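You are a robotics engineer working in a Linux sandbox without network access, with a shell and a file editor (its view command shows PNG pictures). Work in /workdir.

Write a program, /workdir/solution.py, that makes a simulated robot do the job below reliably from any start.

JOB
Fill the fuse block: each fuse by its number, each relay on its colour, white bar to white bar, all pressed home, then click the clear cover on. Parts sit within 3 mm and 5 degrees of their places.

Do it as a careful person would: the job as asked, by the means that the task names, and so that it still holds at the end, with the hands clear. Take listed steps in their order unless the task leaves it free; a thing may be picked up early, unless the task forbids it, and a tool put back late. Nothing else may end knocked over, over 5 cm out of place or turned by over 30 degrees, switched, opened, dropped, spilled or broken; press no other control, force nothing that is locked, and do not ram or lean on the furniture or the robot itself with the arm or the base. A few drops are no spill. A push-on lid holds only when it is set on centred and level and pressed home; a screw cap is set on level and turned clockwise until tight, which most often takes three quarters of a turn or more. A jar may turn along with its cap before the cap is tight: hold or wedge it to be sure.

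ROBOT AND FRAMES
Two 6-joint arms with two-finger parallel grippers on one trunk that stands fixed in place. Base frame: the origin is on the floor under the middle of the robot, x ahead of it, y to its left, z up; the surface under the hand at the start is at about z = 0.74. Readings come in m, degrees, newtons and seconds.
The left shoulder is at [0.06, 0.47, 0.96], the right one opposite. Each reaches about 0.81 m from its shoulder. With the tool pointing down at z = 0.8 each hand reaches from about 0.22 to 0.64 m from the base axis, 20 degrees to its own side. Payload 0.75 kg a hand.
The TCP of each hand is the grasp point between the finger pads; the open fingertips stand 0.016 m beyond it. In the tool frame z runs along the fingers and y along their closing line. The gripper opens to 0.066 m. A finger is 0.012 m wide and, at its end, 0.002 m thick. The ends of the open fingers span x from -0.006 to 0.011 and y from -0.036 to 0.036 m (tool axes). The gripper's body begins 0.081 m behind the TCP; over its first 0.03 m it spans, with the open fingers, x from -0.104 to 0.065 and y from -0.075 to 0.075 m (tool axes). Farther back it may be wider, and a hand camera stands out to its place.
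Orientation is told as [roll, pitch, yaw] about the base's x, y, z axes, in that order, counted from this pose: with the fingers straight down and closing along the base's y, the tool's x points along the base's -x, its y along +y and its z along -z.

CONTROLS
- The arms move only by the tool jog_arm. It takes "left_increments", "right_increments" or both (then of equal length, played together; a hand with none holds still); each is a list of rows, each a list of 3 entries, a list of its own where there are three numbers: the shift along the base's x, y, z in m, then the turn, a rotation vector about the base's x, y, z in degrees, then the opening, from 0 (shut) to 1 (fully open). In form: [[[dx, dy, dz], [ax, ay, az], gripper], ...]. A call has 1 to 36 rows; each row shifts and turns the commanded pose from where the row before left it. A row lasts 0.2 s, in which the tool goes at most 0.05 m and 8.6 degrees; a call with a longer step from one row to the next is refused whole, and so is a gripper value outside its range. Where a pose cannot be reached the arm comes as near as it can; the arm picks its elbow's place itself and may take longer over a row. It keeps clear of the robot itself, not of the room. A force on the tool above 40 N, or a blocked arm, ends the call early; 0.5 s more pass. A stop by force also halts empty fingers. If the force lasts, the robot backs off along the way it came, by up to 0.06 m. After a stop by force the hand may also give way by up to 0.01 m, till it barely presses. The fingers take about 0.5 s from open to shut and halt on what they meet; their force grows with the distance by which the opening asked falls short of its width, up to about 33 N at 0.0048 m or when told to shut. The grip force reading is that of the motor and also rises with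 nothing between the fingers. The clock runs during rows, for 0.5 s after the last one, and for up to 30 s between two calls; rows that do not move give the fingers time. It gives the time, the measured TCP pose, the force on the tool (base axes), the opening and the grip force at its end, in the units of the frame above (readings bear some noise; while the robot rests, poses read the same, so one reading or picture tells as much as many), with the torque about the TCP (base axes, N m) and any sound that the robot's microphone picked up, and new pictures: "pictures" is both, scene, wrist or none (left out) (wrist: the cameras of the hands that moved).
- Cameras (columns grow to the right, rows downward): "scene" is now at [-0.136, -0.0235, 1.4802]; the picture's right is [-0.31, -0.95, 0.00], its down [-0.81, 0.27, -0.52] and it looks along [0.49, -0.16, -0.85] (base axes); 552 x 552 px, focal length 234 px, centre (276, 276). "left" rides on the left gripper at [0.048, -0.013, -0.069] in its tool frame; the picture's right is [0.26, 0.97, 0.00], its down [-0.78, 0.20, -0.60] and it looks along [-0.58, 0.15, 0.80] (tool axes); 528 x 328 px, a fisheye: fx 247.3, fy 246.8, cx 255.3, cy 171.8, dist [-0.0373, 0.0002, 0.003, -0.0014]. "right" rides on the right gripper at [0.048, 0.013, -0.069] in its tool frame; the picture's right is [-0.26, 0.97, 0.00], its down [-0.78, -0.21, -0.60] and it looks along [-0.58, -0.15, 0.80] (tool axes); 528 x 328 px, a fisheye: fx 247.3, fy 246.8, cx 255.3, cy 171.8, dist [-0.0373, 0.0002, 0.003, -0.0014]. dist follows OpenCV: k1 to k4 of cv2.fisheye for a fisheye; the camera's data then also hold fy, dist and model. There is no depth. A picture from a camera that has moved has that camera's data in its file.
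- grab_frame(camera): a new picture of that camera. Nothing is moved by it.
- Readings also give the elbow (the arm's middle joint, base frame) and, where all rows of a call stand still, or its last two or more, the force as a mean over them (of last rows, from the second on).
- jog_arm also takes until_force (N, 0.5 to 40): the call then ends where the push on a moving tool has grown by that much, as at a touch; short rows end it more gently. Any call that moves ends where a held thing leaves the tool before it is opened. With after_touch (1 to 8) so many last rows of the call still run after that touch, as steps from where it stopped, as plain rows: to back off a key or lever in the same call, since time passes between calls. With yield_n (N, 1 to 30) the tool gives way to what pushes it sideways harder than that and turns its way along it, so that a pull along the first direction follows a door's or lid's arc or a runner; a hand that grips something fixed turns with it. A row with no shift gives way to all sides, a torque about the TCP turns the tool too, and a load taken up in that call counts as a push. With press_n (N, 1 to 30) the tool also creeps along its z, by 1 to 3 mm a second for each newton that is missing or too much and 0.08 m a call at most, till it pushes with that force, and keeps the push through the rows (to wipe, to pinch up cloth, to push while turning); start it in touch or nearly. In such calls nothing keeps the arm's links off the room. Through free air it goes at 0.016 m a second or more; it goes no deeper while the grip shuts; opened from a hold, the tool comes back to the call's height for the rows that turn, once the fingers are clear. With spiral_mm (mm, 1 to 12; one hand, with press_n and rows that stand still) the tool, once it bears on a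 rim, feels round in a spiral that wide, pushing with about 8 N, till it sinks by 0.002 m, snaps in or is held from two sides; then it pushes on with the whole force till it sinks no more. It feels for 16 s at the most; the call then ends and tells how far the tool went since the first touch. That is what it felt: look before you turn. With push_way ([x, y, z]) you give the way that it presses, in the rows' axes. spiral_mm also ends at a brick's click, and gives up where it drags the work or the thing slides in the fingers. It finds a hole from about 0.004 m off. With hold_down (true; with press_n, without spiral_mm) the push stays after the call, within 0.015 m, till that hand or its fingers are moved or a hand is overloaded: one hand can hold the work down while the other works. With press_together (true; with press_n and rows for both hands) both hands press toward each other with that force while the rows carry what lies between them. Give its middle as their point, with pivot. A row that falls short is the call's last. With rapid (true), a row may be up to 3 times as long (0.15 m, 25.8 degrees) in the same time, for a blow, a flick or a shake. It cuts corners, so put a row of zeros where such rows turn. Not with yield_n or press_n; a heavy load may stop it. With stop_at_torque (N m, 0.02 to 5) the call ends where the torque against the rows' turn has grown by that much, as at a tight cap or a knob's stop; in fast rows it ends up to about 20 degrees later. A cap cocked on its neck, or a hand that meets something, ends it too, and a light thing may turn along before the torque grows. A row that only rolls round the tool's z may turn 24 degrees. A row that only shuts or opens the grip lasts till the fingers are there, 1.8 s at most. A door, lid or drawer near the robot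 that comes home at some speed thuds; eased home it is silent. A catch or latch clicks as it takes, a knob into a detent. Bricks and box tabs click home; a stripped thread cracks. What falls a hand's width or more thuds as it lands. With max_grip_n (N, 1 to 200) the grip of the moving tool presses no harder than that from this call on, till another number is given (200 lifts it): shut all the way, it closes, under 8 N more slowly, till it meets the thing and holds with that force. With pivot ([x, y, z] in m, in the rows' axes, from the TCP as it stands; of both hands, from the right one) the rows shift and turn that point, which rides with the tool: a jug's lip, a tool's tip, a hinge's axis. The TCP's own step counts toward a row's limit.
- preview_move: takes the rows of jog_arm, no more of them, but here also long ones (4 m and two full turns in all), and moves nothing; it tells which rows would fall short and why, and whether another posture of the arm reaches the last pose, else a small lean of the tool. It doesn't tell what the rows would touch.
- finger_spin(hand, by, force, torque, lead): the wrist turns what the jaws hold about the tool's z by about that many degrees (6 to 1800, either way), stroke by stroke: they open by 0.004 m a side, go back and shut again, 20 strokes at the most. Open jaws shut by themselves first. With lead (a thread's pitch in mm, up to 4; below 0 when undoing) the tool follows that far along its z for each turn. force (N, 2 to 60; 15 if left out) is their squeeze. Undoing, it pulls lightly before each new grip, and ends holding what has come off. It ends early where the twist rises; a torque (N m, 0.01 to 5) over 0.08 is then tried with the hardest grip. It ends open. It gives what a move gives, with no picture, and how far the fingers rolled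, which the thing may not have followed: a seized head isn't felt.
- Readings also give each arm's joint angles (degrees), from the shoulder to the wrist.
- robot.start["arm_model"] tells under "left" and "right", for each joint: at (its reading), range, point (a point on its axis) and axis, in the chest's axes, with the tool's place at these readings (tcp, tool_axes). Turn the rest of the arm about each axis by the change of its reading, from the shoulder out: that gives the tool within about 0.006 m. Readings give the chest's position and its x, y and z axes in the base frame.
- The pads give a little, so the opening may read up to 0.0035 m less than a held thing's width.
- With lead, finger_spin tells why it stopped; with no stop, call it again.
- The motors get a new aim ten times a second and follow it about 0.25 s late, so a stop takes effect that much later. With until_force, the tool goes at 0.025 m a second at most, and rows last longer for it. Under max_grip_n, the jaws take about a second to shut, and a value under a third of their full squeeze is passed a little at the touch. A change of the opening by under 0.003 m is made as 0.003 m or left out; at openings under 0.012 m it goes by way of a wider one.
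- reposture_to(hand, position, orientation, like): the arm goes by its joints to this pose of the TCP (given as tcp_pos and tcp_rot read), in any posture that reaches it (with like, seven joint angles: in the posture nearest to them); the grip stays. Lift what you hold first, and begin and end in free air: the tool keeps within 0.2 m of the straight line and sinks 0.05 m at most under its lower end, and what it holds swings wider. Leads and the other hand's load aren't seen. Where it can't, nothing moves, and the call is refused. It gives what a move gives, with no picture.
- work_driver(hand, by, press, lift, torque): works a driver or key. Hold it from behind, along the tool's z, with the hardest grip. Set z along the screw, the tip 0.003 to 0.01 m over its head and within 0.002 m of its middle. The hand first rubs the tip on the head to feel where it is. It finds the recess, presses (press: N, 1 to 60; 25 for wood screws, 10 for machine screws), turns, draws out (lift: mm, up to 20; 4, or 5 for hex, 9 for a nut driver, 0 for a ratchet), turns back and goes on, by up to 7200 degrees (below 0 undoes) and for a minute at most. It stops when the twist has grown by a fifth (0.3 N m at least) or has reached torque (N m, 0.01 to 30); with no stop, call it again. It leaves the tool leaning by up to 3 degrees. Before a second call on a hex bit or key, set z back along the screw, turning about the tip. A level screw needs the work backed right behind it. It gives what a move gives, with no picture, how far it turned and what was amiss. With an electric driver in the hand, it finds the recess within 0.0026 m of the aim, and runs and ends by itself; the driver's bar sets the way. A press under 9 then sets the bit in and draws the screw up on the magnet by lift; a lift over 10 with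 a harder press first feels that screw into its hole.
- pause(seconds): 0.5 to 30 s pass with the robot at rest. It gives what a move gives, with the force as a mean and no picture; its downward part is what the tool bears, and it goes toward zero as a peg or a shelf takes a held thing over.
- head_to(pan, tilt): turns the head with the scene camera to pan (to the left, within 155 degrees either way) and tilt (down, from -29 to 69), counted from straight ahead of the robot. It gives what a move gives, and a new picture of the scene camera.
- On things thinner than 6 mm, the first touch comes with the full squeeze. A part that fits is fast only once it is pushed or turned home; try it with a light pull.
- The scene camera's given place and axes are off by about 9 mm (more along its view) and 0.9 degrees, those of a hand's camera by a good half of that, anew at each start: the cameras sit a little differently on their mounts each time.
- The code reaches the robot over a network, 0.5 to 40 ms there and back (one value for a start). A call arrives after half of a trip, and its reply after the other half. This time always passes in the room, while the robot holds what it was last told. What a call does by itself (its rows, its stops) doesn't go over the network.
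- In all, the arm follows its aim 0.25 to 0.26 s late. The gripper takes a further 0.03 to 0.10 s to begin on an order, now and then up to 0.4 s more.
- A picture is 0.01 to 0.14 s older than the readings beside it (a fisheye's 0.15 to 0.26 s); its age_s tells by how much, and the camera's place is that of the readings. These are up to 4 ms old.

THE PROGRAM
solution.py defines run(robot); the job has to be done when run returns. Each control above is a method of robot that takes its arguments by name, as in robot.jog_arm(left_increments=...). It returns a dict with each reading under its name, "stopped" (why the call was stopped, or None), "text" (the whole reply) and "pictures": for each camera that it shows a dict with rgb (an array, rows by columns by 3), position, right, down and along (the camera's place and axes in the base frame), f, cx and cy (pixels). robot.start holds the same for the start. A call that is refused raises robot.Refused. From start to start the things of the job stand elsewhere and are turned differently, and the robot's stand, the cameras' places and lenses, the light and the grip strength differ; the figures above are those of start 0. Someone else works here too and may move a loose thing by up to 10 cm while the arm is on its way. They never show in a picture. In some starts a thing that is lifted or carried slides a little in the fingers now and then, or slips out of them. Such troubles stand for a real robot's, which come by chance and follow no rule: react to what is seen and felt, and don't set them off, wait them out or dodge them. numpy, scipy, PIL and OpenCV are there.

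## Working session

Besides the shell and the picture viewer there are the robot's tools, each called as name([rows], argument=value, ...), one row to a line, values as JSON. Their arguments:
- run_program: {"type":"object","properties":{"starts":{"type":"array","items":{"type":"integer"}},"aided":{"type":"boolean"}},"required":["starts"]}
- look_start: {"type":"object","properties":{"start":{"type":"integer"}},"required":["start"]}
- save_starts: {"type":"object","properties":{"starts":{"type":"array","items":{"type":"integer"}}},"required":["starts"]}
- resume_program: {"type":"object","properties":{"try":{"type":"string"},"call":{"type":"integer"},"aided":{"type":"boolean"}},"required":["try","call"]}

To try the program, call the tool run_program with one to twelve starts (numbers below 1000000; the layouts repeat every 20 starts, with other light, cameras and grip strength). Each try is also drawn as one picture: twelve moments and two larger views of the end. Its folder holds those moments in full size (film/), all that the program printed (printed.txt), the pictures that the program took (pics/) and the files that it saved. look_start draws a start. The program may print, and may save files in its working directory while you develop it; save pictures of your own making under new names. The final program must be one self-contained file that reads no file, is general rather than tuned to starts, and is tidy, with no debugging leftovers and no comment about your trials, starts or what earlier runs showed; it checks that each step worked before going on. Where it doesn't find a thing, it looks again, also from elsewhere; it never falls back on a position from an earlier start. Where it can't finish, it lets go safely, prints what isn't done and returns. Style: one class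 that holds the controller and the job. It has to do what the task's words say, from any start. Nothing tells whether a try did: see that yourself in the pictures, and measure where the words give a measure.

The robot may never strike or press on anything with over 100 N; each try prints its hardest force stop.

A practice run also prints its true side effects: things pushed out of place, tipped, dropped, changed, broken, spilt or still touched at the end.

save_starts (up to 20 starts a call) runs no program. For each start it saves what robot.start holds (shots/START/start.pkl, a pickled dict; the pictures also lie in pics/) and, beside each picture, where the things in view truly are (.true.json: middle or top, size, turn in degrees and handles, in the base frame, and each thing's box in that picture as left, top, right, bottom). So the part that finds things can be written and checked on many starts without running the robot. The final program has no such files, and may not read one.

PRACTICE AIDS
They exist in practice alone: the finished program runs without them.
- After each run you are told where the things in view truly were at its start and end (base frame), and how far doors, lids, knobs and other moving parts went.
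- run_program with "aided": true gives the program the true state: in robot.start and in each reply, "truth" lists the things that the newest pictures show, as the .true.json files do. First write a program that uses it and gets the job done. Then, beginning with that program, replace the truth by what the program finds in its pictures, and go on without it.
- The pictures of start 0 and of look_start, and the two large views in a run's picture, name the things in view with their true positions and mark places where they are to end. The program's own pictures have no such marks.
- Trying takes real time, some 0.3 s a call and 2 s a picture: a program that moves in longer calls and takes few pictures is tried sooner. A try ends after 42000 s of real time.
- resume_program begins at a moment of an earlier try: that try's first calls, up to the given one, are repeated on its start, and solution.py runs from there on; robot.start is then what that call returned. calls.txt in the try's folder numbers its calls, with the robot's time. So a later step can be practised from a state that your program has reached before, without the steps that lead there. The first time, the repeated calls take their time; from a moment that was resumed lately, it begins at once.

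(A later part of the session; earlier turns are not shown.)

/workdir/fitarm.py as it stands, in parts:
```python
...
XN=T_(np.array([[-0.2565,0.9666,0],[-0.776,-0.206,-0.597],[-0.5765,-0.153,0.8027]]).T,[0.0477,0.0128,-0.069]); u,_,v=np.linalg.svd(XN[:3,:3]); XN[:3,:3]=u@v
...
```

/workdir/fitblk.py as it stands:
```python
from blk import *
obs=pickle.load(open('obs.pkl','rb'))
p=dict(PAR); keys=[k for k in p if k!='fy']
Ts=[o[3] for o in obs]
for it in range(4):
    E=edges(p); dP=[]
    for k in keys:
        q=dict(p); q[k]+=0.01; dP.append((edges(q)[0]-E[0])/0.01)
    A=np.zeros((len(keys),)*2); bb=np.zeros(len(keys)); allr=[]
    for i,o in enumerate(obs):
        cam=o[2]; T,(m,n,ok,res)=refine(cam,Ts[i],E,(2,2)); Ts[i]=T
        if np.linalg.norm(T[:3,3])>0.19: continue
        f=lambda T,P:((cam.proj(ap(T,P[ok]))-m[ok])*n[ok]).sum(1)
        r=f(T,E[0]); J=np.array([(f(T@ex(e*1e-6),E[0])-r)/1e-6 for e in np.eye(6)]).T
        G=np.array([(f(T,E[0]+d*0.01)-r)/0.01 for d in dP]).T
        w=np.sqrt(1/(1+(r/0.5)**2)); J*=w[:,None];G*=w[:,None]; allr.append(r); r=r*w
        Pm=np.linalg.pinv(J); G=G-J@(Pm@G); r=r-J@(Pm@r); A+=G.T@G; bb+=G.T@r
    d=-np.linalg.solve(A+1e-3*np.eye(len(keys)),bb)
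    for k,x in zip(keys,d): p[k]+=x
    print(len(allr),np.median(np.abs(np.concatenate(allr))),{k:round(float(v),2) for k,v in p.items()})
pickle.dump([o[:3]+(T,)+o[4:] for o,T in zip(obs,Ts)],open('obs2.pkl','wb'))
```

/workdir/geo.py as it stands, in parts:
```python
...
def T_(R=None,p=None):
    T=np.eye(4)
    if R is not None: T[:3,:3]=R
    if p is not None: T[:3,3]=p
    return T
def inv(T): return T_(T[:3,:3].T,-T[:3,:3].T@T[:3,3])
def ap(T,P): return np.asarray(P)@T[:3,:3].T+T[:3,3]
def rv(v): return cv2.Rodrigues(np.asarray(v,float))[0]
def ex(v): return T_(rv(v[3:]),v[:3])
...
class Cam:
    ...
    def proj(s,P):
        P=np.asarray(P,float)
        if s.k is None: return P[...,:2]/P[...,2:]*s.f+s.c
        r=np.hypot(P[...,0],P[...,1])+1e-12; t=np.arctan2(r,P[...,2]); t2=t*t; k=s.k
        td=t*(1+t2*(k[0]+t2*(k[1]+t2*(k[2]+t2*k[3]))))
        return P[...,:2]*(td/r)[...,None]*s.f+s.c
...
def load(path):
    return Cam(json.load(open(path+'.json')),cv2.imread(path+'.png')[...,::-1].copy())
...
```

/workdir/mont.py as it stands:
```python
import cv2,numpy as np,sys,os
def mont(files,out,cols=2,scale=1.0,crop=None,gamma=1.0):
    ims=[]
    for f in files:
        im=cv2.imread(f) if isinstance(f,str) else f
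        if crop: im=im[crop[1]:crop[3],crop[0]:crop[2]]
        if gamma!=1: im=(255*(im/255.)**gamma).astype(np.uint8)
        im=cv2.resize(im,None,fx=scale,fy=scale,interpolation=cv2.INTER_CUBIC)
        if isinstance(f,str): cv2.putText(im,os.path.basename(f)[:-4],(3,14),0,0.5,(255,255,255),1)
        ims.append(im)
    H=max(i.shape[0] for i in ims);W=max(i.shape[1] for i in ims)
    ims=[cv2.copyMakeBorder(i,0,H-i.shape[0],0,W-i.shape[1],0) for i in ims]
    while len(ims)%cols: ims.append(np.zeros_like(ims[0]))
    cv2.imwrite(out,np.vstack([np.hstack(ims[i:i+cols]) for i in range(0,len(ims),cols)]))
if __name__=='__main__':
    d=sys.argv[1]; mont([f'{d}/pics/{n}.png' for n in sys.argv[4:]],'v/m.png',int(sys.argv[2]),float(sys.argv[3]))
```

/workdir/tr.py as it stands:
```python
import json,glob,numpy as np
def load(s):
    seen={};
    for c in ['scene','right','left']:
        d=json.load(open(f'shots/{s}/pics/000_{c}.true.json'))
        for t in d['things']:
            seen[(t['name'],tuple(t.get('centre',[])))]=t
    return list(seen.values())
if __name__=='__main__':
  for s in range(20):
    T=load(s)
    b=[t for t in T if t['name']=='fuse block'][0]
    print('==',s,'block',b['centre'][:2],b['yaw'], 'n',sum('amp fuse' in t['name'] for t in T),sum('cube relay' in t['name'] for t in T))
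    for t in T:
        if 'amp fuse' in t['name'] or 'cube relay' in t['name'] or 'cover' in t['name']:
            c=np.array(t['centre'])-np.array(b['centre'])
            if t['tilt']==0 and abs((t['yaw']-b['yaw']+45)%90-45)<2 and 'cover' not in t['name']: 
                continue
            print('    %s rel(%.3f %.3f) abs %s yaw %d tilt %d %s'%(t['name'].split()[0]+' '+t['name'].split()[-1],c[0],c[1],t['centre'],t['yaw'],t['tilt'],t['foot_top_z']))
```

View /workdir/v/m.png

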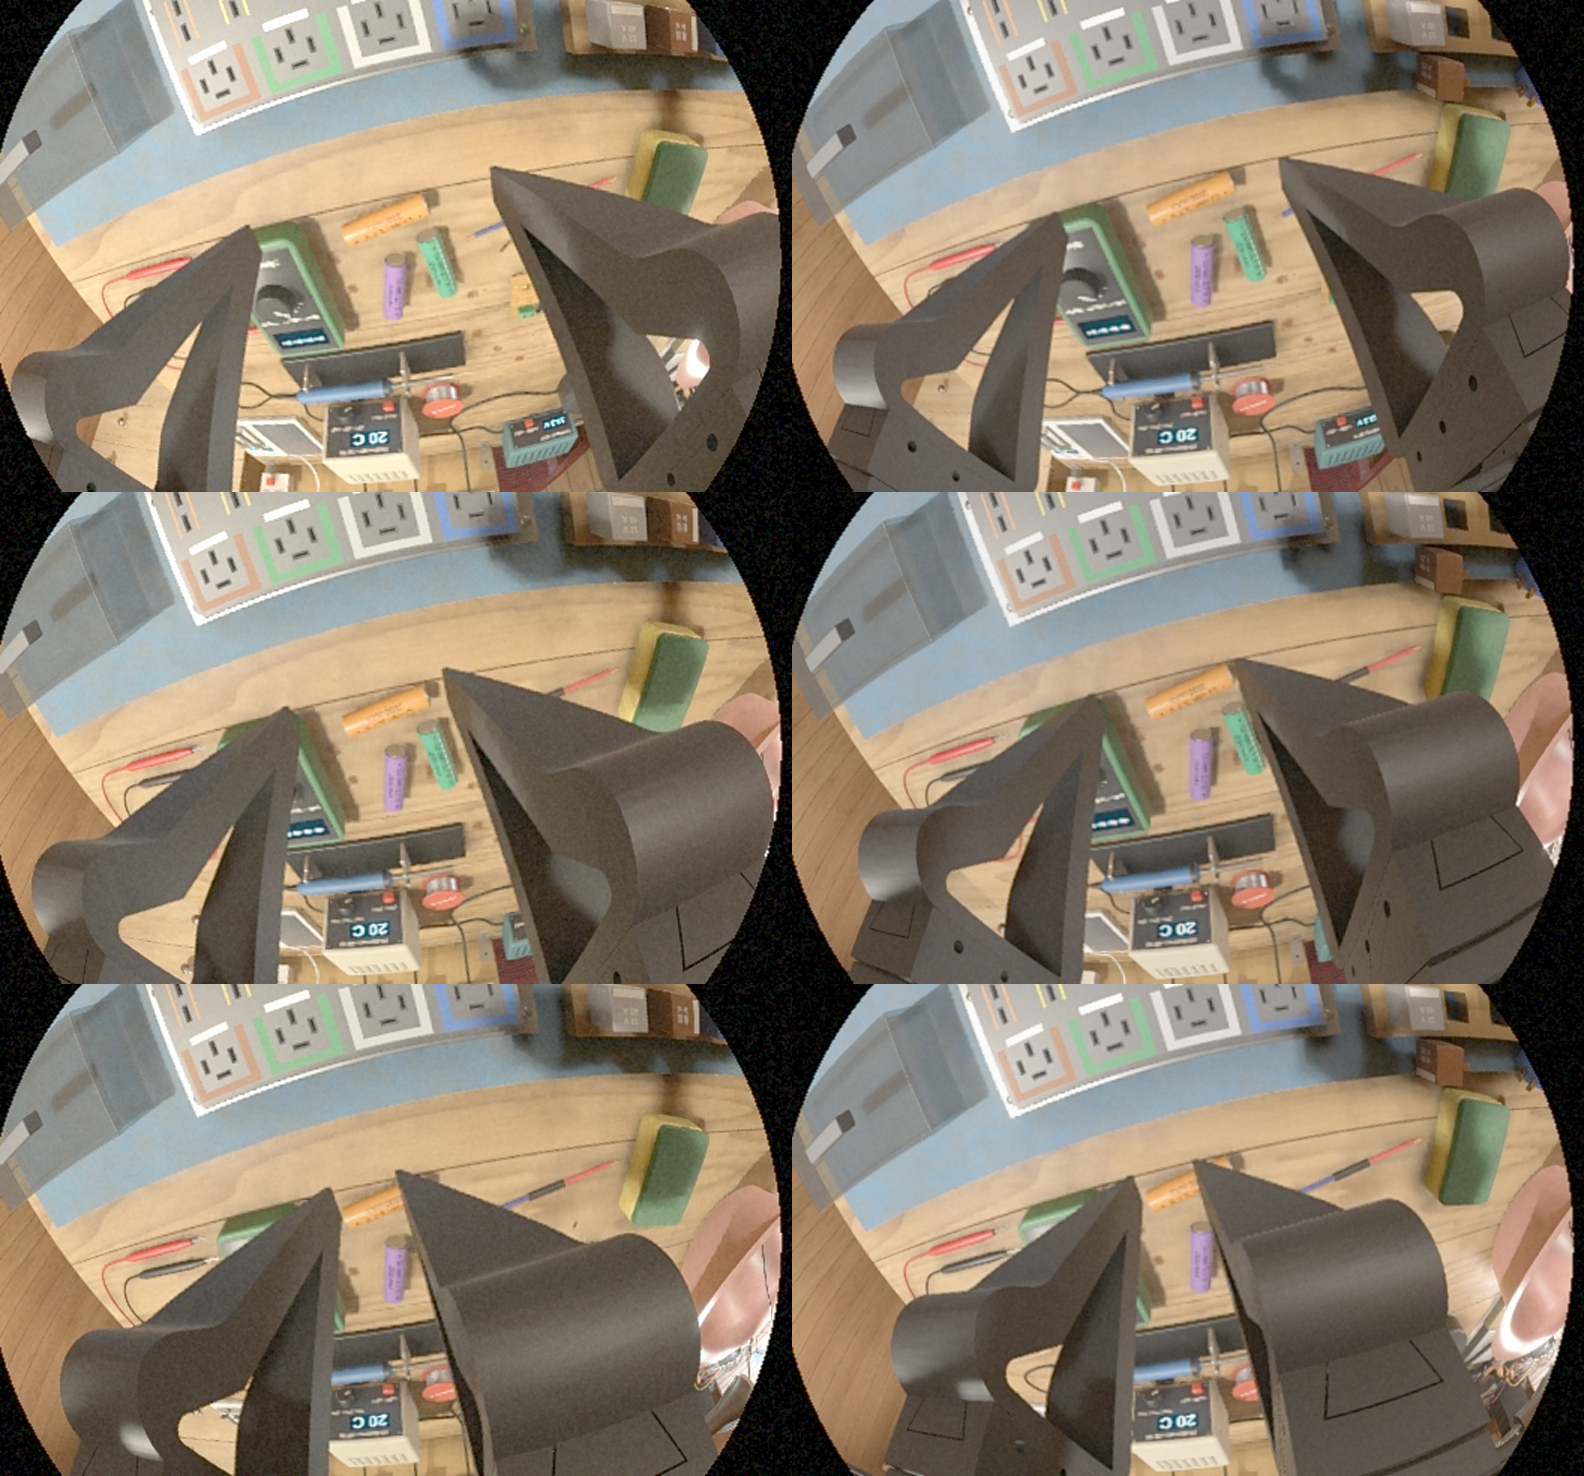

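```bash
cd /workdir; cat > fitfing.py <<'E'
from fitarm import *
from blk import logim
FP=dict(t0=1.0,k=0.3,xa=4.,ka=0.3,xb=-3.,kb=0.25)
def fedges(p,w,C):
    P=[];D=[];I=[];ID=[]
    for s in(-1,1):
        def V(a,b,d): return np.array([(p['xa']+p['ka']*d) if a else (p['xb']-p['kb']*d), s*(w*500+(p['t0']+p['k']*d)*b),16-d])/1000
        Nf={('x',1):[1,0,p['ka']],('x',0):[-1,0,p['kb']],('y',0):[0,-s,0],('y',1):[0,s,p['k']]}
        for a in(0,1):
            for b in(0,1):
                n1,n2=np.array(Nf['x',a]),np.array(Nf['y',b]); v=C-V(a,b,10)
                vis=(n1@v>0)!=(n2@v>0)
                for d in np.arange(2,36,1.5): P.append(V(a,b,d));D.append(V(a,b,d+1)-V(a,b,d));I.append(-(n1+n2));ID.append(vis)
        v=C-V(0,0,0); n2=np.array([0,0,1.])
        for b in(0,1):
            n1=np.array(Nf['y',b])
            for t in(.25,.4,.6,.75): P.append(V(0,b,0)*t+V(1,b,0)*(1-t));D.append([.001,0,0]);I.append(-(n1+n2));ID.append((n1@v>0)!=(n2@v>0))
    return np.array(P),np.array(D),np.array(I,float),np.array(ID)
def fsearch(cam,L,X,E,rad):
    P,D,I,vis=E; T=inv(X); uv=cam.proj(ap(T,P)); t=cam.proj(ap(T,P+D*.1))-uv; t/=np.linalg.norm(t,axis=1,keepdims=True)
    n=np.c_[-t[:,1],t[:,0]]; n*=-np.sign(((cam.proj(ap(T,P+I*1e-4))-uv)*n).sum(1))[:,None]
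    s=np.arange(-rad-1,rad+1.01,.5); m=(uv[:,None]+n[:,None]*s[None,:,None]).astype(np.float32)
    pr=cv2.remap(L,m[...,0],m[...,1],cv2.INTER_LINEAR); g=pr[:,2:]-pr[:,:-2]; s=s[1:-1]
    i=np.clip(g.argmax(1),1,len(s)-2); r=np.arange(len(P)); y0,y1,y2=g[r,i-1],g[r,i],g[r,i+1]
    d=s[i]+0.5*np.clip(0.5*(y0-y2)/np.minimum(y0-2*y1+y2,-1e-6),-1,1)
    return uv+n*d[:,None],n,vis&(y1>4)
if __name__=='__main__':
  data=[];X0=[]
  for j,run in enumerate(['005_start1','005_start5','005_start10']):
    st,log=pickle.load(open(f'runs/{run}/log.pkl','rb')); cam=Cam(st['pictures']['right'])
    data.append((j,0.066,np.mean([l[3]['pictures']['right']['rgb'][...,0].astype(np.float32) for l in log[1:53]],0)))
    for l in log[-9:-2]: data.append((j,l[3]['right_grip_width'],cv2.GaussianBlur(l[3]['pictures']['right']['rgb'][...,0].astype(np.float32),(0,0),.6)))
  X0=np.array([[2.84,-1.41,0.58,0.15,0.33,0.34],[2.01,2.88,-3.47,0.09,0.75,-1.2],[1.99,3.34,-9.98,-0.34,-0.2,0.55]])
  keys=list(FP); x=np.r_[[FP[k] for k in keys],X0.ravel()]
  for rad in(14,10,8,5,3,2,2):
    p=dict(zip(keys,x)); M=[]
    for j,w,L in data:
        X=XN@ex(x[6+6*j:12+6*j]/S); M.append(fsearch(cam,L,X,fedges(p,w,X[:3,3]),rad))
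    def res(x):
        p=dict(zip(keys,x)); r=[]
        for (j,w,L),(m,n,ok) in zip(data,M):
            X=XN@ex(x[6+6*j:12+6*j]/S); P=fedges(p,w,X[:3,3])[0]; r.append(((cam.proj(ap(inv(X),P))-m)*n).sum(1)[ok])
        return np.r_[np.concatenate(r),(x[6:].reshape(3,6)-X0).ravel()*np.tile([.5,.5,.5,2,2,2],3)]
    f=least_squares(res,x,loss='cauchy',f_scale=rad/4,max_nfev=6); x=f.x
  print(dict(zip(keys,np.round(x[:6],3))),np.median(np.abs(f.fun)));print(x[6:].reshape(3,6))
  ims=[]
  for k in(0,20):
    j,w,L=data[k]; X=XN@ex(x[6+6*j:12+6*j]/S); E=fedges(dict(zip(keys,x)),w,X[:3,3]); im=cv2.resize(np.clip(L*1.5,0,255).astype(np.uint8)[90:230,110:430],None,fx=4,fy=4,interpolation=cv2.INTER_CUBIC); im=cv2.cvtColor(im,8)
    for u,v in zip(cam.proj(ap(inv(X),E[0])),E[3]): cv2.circle(im,tuple(((u-[110,90]+.5)*4).astype(int)),1,(0,0,255) if v else (0,255,0),-1)
    ims.append(im)
  cv2.imwrite('v/m.png',np.vstack(ims))
E
time python3 fitfing.py
```

```text
{'t0': np.float64(1.756), 'k': np.float64(0.37), 'xa': np.float64(11.594), 'ka': np.float64(0.162), 'xb': np.float64(2.305), 'kb': np.float64(0.239)} 0.3792200234929649
[[  0.78   2.35  -1.34   3.76   0.9   -0.47]
 [  1.48   6.35  -4.82   3.34   0.05  -0.39]
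 [ -0.29   7.29 -10.07   3.51   0.5   -0.35]]
real	0m18.074s
user	0m19.520s
sys	0m0.160s
```

View /workdir/v/m.png

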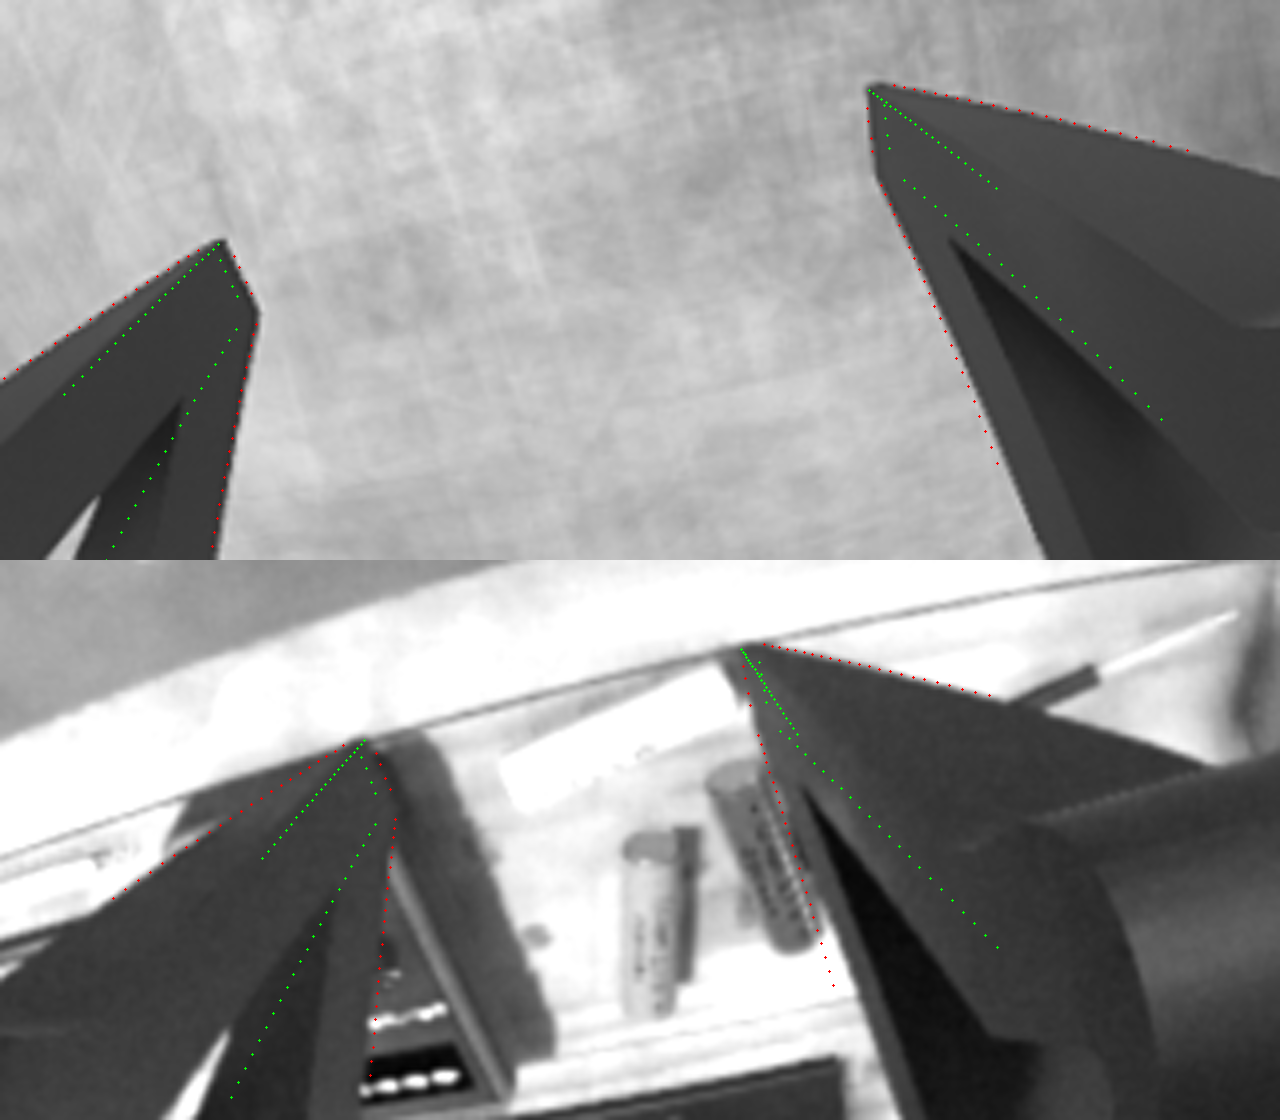

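```bash
cd /workdir; sed -i "s/FP=dict(t0=1.0,k=0.3,xa=4.,ka=0.3,xb=-3.,kb=0.25)/FP=dict(t0=1.5,k=0.3,xa=6.,ka=0.25,xb=-3.,kb=0.22,ki=0.04,y0=0.,zt=16.)/; s/s\*(w\*500+(p\['t0'\]+p\['k'\]\*d)\*b),16-d/s*(w*500+p['y0']+p['ki']*d*(1-b)+(p['t0']+p['k']*d)*b),p['zt']-d/; s/x\[6+6\*j:12+6\*j\]/x[9+6*j:15+6*j]/g; s/x\[6:\]/x[9:]/g; s/x\[:6\]/x[:9]/; s/np.tile(\[.5,.5,.5,2,2,2\],3)/np.tile([10,10,3,40,40,20],3)/; s/('y',0):\[0,-s,0\]/('y',0):[0,-s,-p['ki']]/" fitfing.py; sed -i "s/f=least_squares(res,x,loss='cauchy'/f=least_squares(res,x,loss='soft_l1'/" fitfing.py; time python3 fitfing.py
```

```text
{'t0': np.float64(1.937), 'k': np.float64(0.446), 'xa': np.float64(8.603), 'ka': np.float64(0.196), 'xb': np.float64(-1.333), 'kb': np.float64(0.365), 'ki': np.float64(0.103), 'y0': np.float64(-0.081), 'zt': np.float64(15.707)} 0.20357515830412387
[[ 2.67 -1.28 -0.07  0.14  0.34 -0.21]
 [ 2.05  2.9  -3.33  0.09  0.36 -0.01]
 [ 1.88  2.7  -8.88 -0.34 -0.19 -0.09]]
real	0m31.070s
user	0m33.522s
sys	0m0.124s
```

View /workdir/v/m.png

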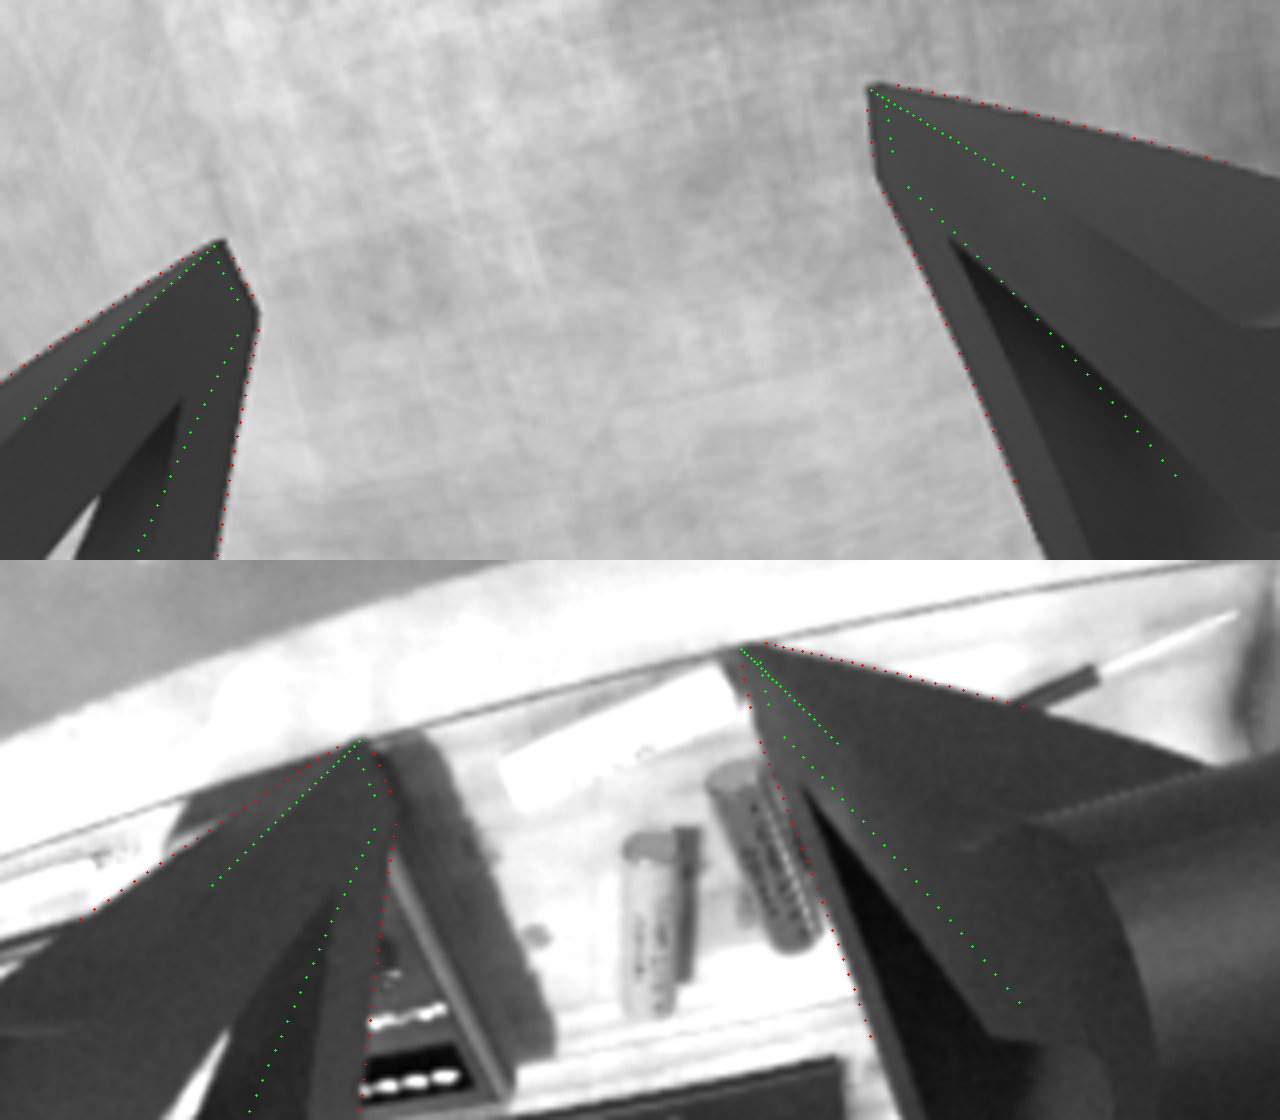

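```bash
cd /workdir
cat > arm.py <<'E'
from geo import *
R0=np.diag([-1.,1,-1])
def rot(rpy): return Rot.from_euler('xyz',rpy,degrees=True).as_matrix()@R0
PT=np.array([[0,0,0],[0,0,0],[.0595,0,.3],[.0595,0,.5],[.0595,0,.6],[.0595,0,.7]])
SG=dict(right=1,left=-1)
LO=np.radians([-175,-104,2,-175,-105,-175]);HI=np.radians([175,70,178,175,126,175])
def fk(q,h):
    sg=SG[h]; AX=np.array([[0,0,sg],[0,1,0],[0,1,0],[0,0,sg],[0,1,0],[0,0,sg]],float)
    T=T_(None,[0.0603,-sg*0.47,0.96])
    for a,p,d in zip(AX,PT,q):
        R=rv(a*d); T=T@T_(R,p-R@p)
    return T@T_(None,[.0595,0,.7998])
def ik(T,h):
    sg=SG[h]; W=T[:3,3]-0.1998*T[:3,2]-[0.0603,-sg*0.47,0.96]; yaw=np.arctan2(W[1],W[0]); D=np.linalg.norm(W); L1=np.hypot(.0595,.3);L2=.3
    if D>L1+L2-0.003: return None
    g=np.arctan2(np.hypot(W[0],W[1]),W[2]); a=g-np.arccos((L1*L1+D*D-L2*L2)/(2*L1*D)); b=g+np.arccos((L2*L2+D*D-L1*L1)/(2*L2*D))
    q2=a-np.arctan2(.0595,.3); M=(rv([0,0,yaw])@rv([0,b,0])).T@T[:3,:3]
    q=np.array([sg*yaw,q2,b-q2,sg*np.arctan2(M[1,2],M[0,2]),np.arccos(M[2,2]),sg*np.arctan2(M[2,1],-M[2,0])])
    return q if np.all(q>LO+.03) and np.all(q<HI-.03) else None
def xn(h):
    s=SG[h]; R=np.array([[-0.2565*s,0.9666,0],[-0.776,-0.206*s,-0.597],[-0.5765,-0.153*s,0.8027]]).T; u,_,v=np.linalg.svd(R); return T_(u@v,[0.0477,0.0128*s,-0.069])
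class C:
    def __init__(s,robot):
        s.r=robot; s.last=robot.start; s.log=[]
        s.cmd={h:s.pose(h) for h in SG}
    def pose(s,h): return T_(rot(s.last[h+'_tcp_rot']),s.last[h+'_tcp_pos'])
    def rows(s,h,T,g=1):
        qa,qb=ik(s.cmd[h],h),ik(T,h)
        if qb is None: return None
        for n in range(1,70):
            Ts=[s.cmd[h]]+[fk(qa+(qb-qa)*k/n,h) for k in range(1,n+1)]
            rows=[[list(b[:3,3]-a[:3,3]),list(np.degrees(Rot.from_matrix(b[:3,:3]@a[:3,:3].T).as_rotvec())),g] for a,b in zip(Ts,Ts[1:])]
            if max(np.linalg.norm(r[0]) for r in rows)<.04 and max(np.linalg.norm(r[1]) for r in rows)<8.4: return rows
    def go(s,h,T,g=1,pic=False,tag=None):
        rows=s.rows(h,T,g)
        if rows is None: return None
        rows+=[[[0,0,0],[0,0,0],g]]*(2 if pic else 0)
        while rows:
            kw={h+'_increments':rows[:36]}; rows=rows[36:]
            if pic and not rows: kw['pictures']='wrist'
            s.last=s.r.jog_arm(**kw)
            if s.last['stopped']: print('STOP',s.last['stopped'])
        s.cmd[h]=T; s.log.append((h,T,tag,s.last)); return s.last
E
cat > solution.py <<'E'
import sys; sys.path.insert(0,'/workdir')
from arm import *
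def run(robot):
    c=C(robot); c.go('right',T_(rot([0,0,0]),[.33,-.4,.95]))
    c.go('left',T_(rot([0,0,0]),[.3,.2,.9]))
    for yaw in (0,90,-90,-150):
      c.go('left',T_(rot([0,0,yaw]),[.3,.2,.9]))
      for z in(0.76,0.80,0.85):
        rows=[[[0,0,z-.9],[0,0,0],1]]+[[[-0.01,0,0],[0,0,0],1]]*20
        r=robot.preview_move(left_increments=rows); print(yaw,z,r['text'][:500] if yaw or z>.77 else r)
    c.go('left',T_(rot([0,30,0]),[.25,.2,.9]),pic=True)
    c.go('left',T_(rot([0,30,0]),[.25,.1,.9]),pic=True)
    c.go('left',T_(rot([0,50,0]),[.30,.1,.85]),pic=True)
    c.go('left',T_(rot([0,0,-150]),[.35,.15,.88]),pic=True)
E
```

```text
(no output)
```

run_program(starts=[1])

```text
start 1: the program ran to its end; ended at 27 s after 22 calls; force stops 0; side effects: none; picture: runs/006_start1/film.png
truly, at the start (base frame, m): fuse block middle [0.285, -0.193, 0.769], turned -89.0 degrees; blue cube relay middle [0.323, 0.065, 0.772], turned -89.0 degrees; grey cube relay middle [0.325, -0.035, 0.772], turned -89.0 degrees; green cube relay middle [0.348, 0.177, 0.759], turned 120.0 degrees; brown cube relay middle [0.324, 0.015, 0.772], turned -179.0 degrees; thirty amp fuse middle [0.209, 0.175, 0.744], turned 93.0 degrees; twenty amp fuse middle [0.23, 0.025, 0.771], turned -89.0 degrees; fifty amp fuse middle [0.23, -0.006, 0.771], turned -89.0 degrees; sixty amp fuse middle [0.348, 0.265, 0.744], turned 17.0 degrees; twenty amp fuse middle [0.231, -0.037, 0.771], turned -89.0 degrees; forty amp fuse middle [0.23, 0.056, 0.771], turned -89.0 degrees; clear fuse cover middle [0.285, -0.43, 0.784], turned -89.0 degrees; multimeter knob middle [0.491, -0.3, 0.776], turned to 0.0 degrees (shut 0.0, open 120.0); sponge middle [0.465, 0.04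, 0.756]; lithium cell middle [0.452, -0.2, 0.749], turned -78.0 degrees; multimeter middle [0.505, -0.305, 0.754], turned -90.0 degrees
truly, at the end (base frame, m): fuse block middle [0.285, -0.193, 0.769], turned -89.0 degrees; blue cube relay middle [0.323, 0.065, 0.772], turned -89.0 degrees; grey cube relay middle [0.325, -0.035, 0.772], turned -89.0 degrees; green cube relay middle [0.348, 0.177, 0.759], turned 120.0 degrees; brown cube relay middle [0.324, 0.015, 0.772], turned -179.0 degrees; thirty amp fuse middle [0.209, 0.175, 0.744], turned 93.0 degrees; twenty amp fuse middle [0.23, 0.025, 0.771], turned -89.0 degrees; fifty amp fuse middle [0.23, -0.006, 0.771], turned -89.0 degrees; sixty amp fuse middle [0.348, 0.265, 0.744], turned 17.0 degrees; twenty amp fuse middle [0.231, -0.037, 0.771], turned -89.0 degrees; forty amp fuse middle [0.23, 0.056, 0.771], turned -89.0 degrees; clear fuse cover middle [0.285, -0.43, 0.784], turned -89.0 degrees; sponge middle [0.465, 0.04, 0.756]; red test probe middle [0.45, -0.41, 0.745], turned -90.0 degrees; black test probe middle [0.474, -0.41, 0.745], turned -90.0 degrees; multimeter knob middle [0.491, -0.3, 0.776], turned to 0.0 degrees (shut 0.0, open 120.0)
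truly, parts that move: multimeter knob turns from 0 (shut) to 120 (open) degrees: 0 at the start, 0 to 0 on the way, 0 at the end
0 0.76 {'stopped': None, 'text': "left hand would fall short: row 11, 12, 13, 14, 15, 16, 17, 18, 19, 20, 21 (row 11: the arm would meet the robot's body; short by 0.008 m and 0.0 degrees; no clear posture reaches the last pose from here)", 'left hand would fall short': "row 11, 12, 13, 14, 15, 16, 17, 18, 19, 20, 21 (row 11: the arm would meet the robot's body; short by 0.008 m and 0.0 degrees; no clear posture reaches the last pose from here)", 'pictures': {}}
0 0.8 left hand would fall short: row 12, 13, 14, 15, 16, 17, 18, 19, 20, 21 (row 12: the arm would meet the robot's body; short by 0.005 m and 0.0 degrees; no clear posture reaches the last pose from here)
0 0.85 every row is in reach
90 0.76 left hand would fall short: row 8, 9, 10, 11, 12, 13, 14, 15, 16, 17, 18, 19, 20, 21 (row 8: the arm would meet the robot's body; short by 0.01 m and 0.0 degrees; no clear posture reaches the last pose from here)
90 0.8 left hand would fall short: row 9, 10, 11, 12, 13, 14, 15, 16, 17, 18, 19, 20, 21 (row 9: the arm would meet the robot's body; short by 0.011 m and 0.0 degrees; no clear posture reaches the last pose from here)
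90 0.85 every row is in reach
-90 0.76 left hand would fall short: row 8, 9, 10, 11, 12, 13, 14, 15, 16, 17, 18, 19, 20, 21 (row 8: the arm would meet the robot's body; short by 0.008 m and 0.0 degrees; no clear posture reaches the last pose from here)
-90 0.8 left hand would fall short: row 9, 10, 11, 12, 13, 14, 15, 16, 17, 18, 19, 20, 21 (row 9: the arm would meet the robot's body; short by 0.01 m and 0.0 degrees; no clear posture reaches the last pose from here)
-90 0.85 every row is in reach
-150 0.76 left hand would fall short: row 9, 10, 11, 12, 13, 14, 15, 16, 17, 18, 19, 20, 21 (row 9: the arm would meet the robot's body; short by 0.01 m and 0.0 degrees; no clear posture reaches the last pose from here)
-150 0.8 left hand would fall short: row 10, 11, 12, 13, 14, 15, 16, 17, 18, 19, 20, 21 (row 10: the arm would meet the robot's body; short by 0.008 m and 0.0 degrees; no clear posture reaches the last pose from here)
-150 0.85 every row is in reach
```

```bash
cd /workdir
cat > solution.py <<'E'
import sys,pickle; sys.path.insert(0,'/workdir')
from arm import *
import tr,os
def run(robot):
    c=C(robot); s=int(os.getcwd().split('start')[-1]); cwd=os.getcwd(); os.chdir('/workdir'); TR=tr.load(s%20); os.chdir(cwd)
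    b=[t for t in TR if t['name']=='fuse block'][0]; B=np.array(b['centre'])
    bd=[t for t in TR if t['name']=='blue work board']; W=np.array(bd[0]['centre']) if bd else B-[.004,0,0]
    def view(h,P,yaw,pitch,dist,tag,lift=0):
        R=rot([0,pitch,yaw]); X=xn(h); p=np.array(P)-R@(X[:3,3]+X[:3,2]*dist)
        if p[2]<.82 or (p[0]<.25 and p[2]<.87): p[2]=.87 if p[0]<.25 else .82
        T=T_(R,p)
        if ik(T,h) is None: return False
        if c.cmd[h][2,3]<.88:
            U=c.cmd[h].copy(); U[2,3]=.88
            if ik(U,h) is not None: c.go(h,U)
        c.go(h,T,pic=True,tag=tag); return True
    c.go('left',T_(rot([0,0,0]),[.3,.3,.95]))
    for dx,dy,yaw,pitch,dist in[(0,0,0,15,.22),(0.02,.03,0,0,.18),(0,-.03,60,30,.18),(0,0,-60,20,.2),(0,0,140,10,.2)]:
        view('right',[B[0]+dx,B[1]+dy,.786],yaw,pitch,dist,'block')
    cv=[t for t in TR if 'cover' in t['name']][0]['centre']
    for yaw,pitch in((0,20),(70,10),(-70,10)): view('right',[cv[0],cv[1],.81],yaw,pitch,.19,'cover')
    c.go('right',T_(rot([0,0,0]),[.33,B[1],.92]))
    for dx,dy,yaw,pitch in[(0,.17,0,15),(.1,.17,0,15),(.05,.2,70,0),(-.03,.2,70,0),(.0,.3,70,0),(.1,.15,150,10)]:
        view('right',[W[0]+dx,W[1]+dy,.76],yaw,pitch,.22,'survey')
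    c.go('right',T_(rot([0,0,0]),[.33,-.45,.95]))
    for dx,dy,yaw,pitch in[(-.02,.44,0,20),(-.02,.32,0,20),(-.02,.2,0,20),(.09,.2,0,10),(.09,.32,0,10),(.09,.44,0,10),(.03,.3,-70,10),(.03,.15,-70,0),(.03,.35,-150,10),(.03,.35,70,20)]:
        view('left',[W[0]+dx,W[1]+dy,.75],yaw,pitch,.24,'survey')
    for t in TR:
        if('amp fuse' in t['name'] or 'cube relay' in t['name']) and (t['tilt'] or (t['yaw']+5)%90>10):
            for yaw in(20,-70,-170,100):
                view('left',t['centre'],yaw,0,.18,t['name'])
    pickle.dump((robot.start,c.log,TR),open('log.pkl','wb'))
E
```

```text
(no output)
```

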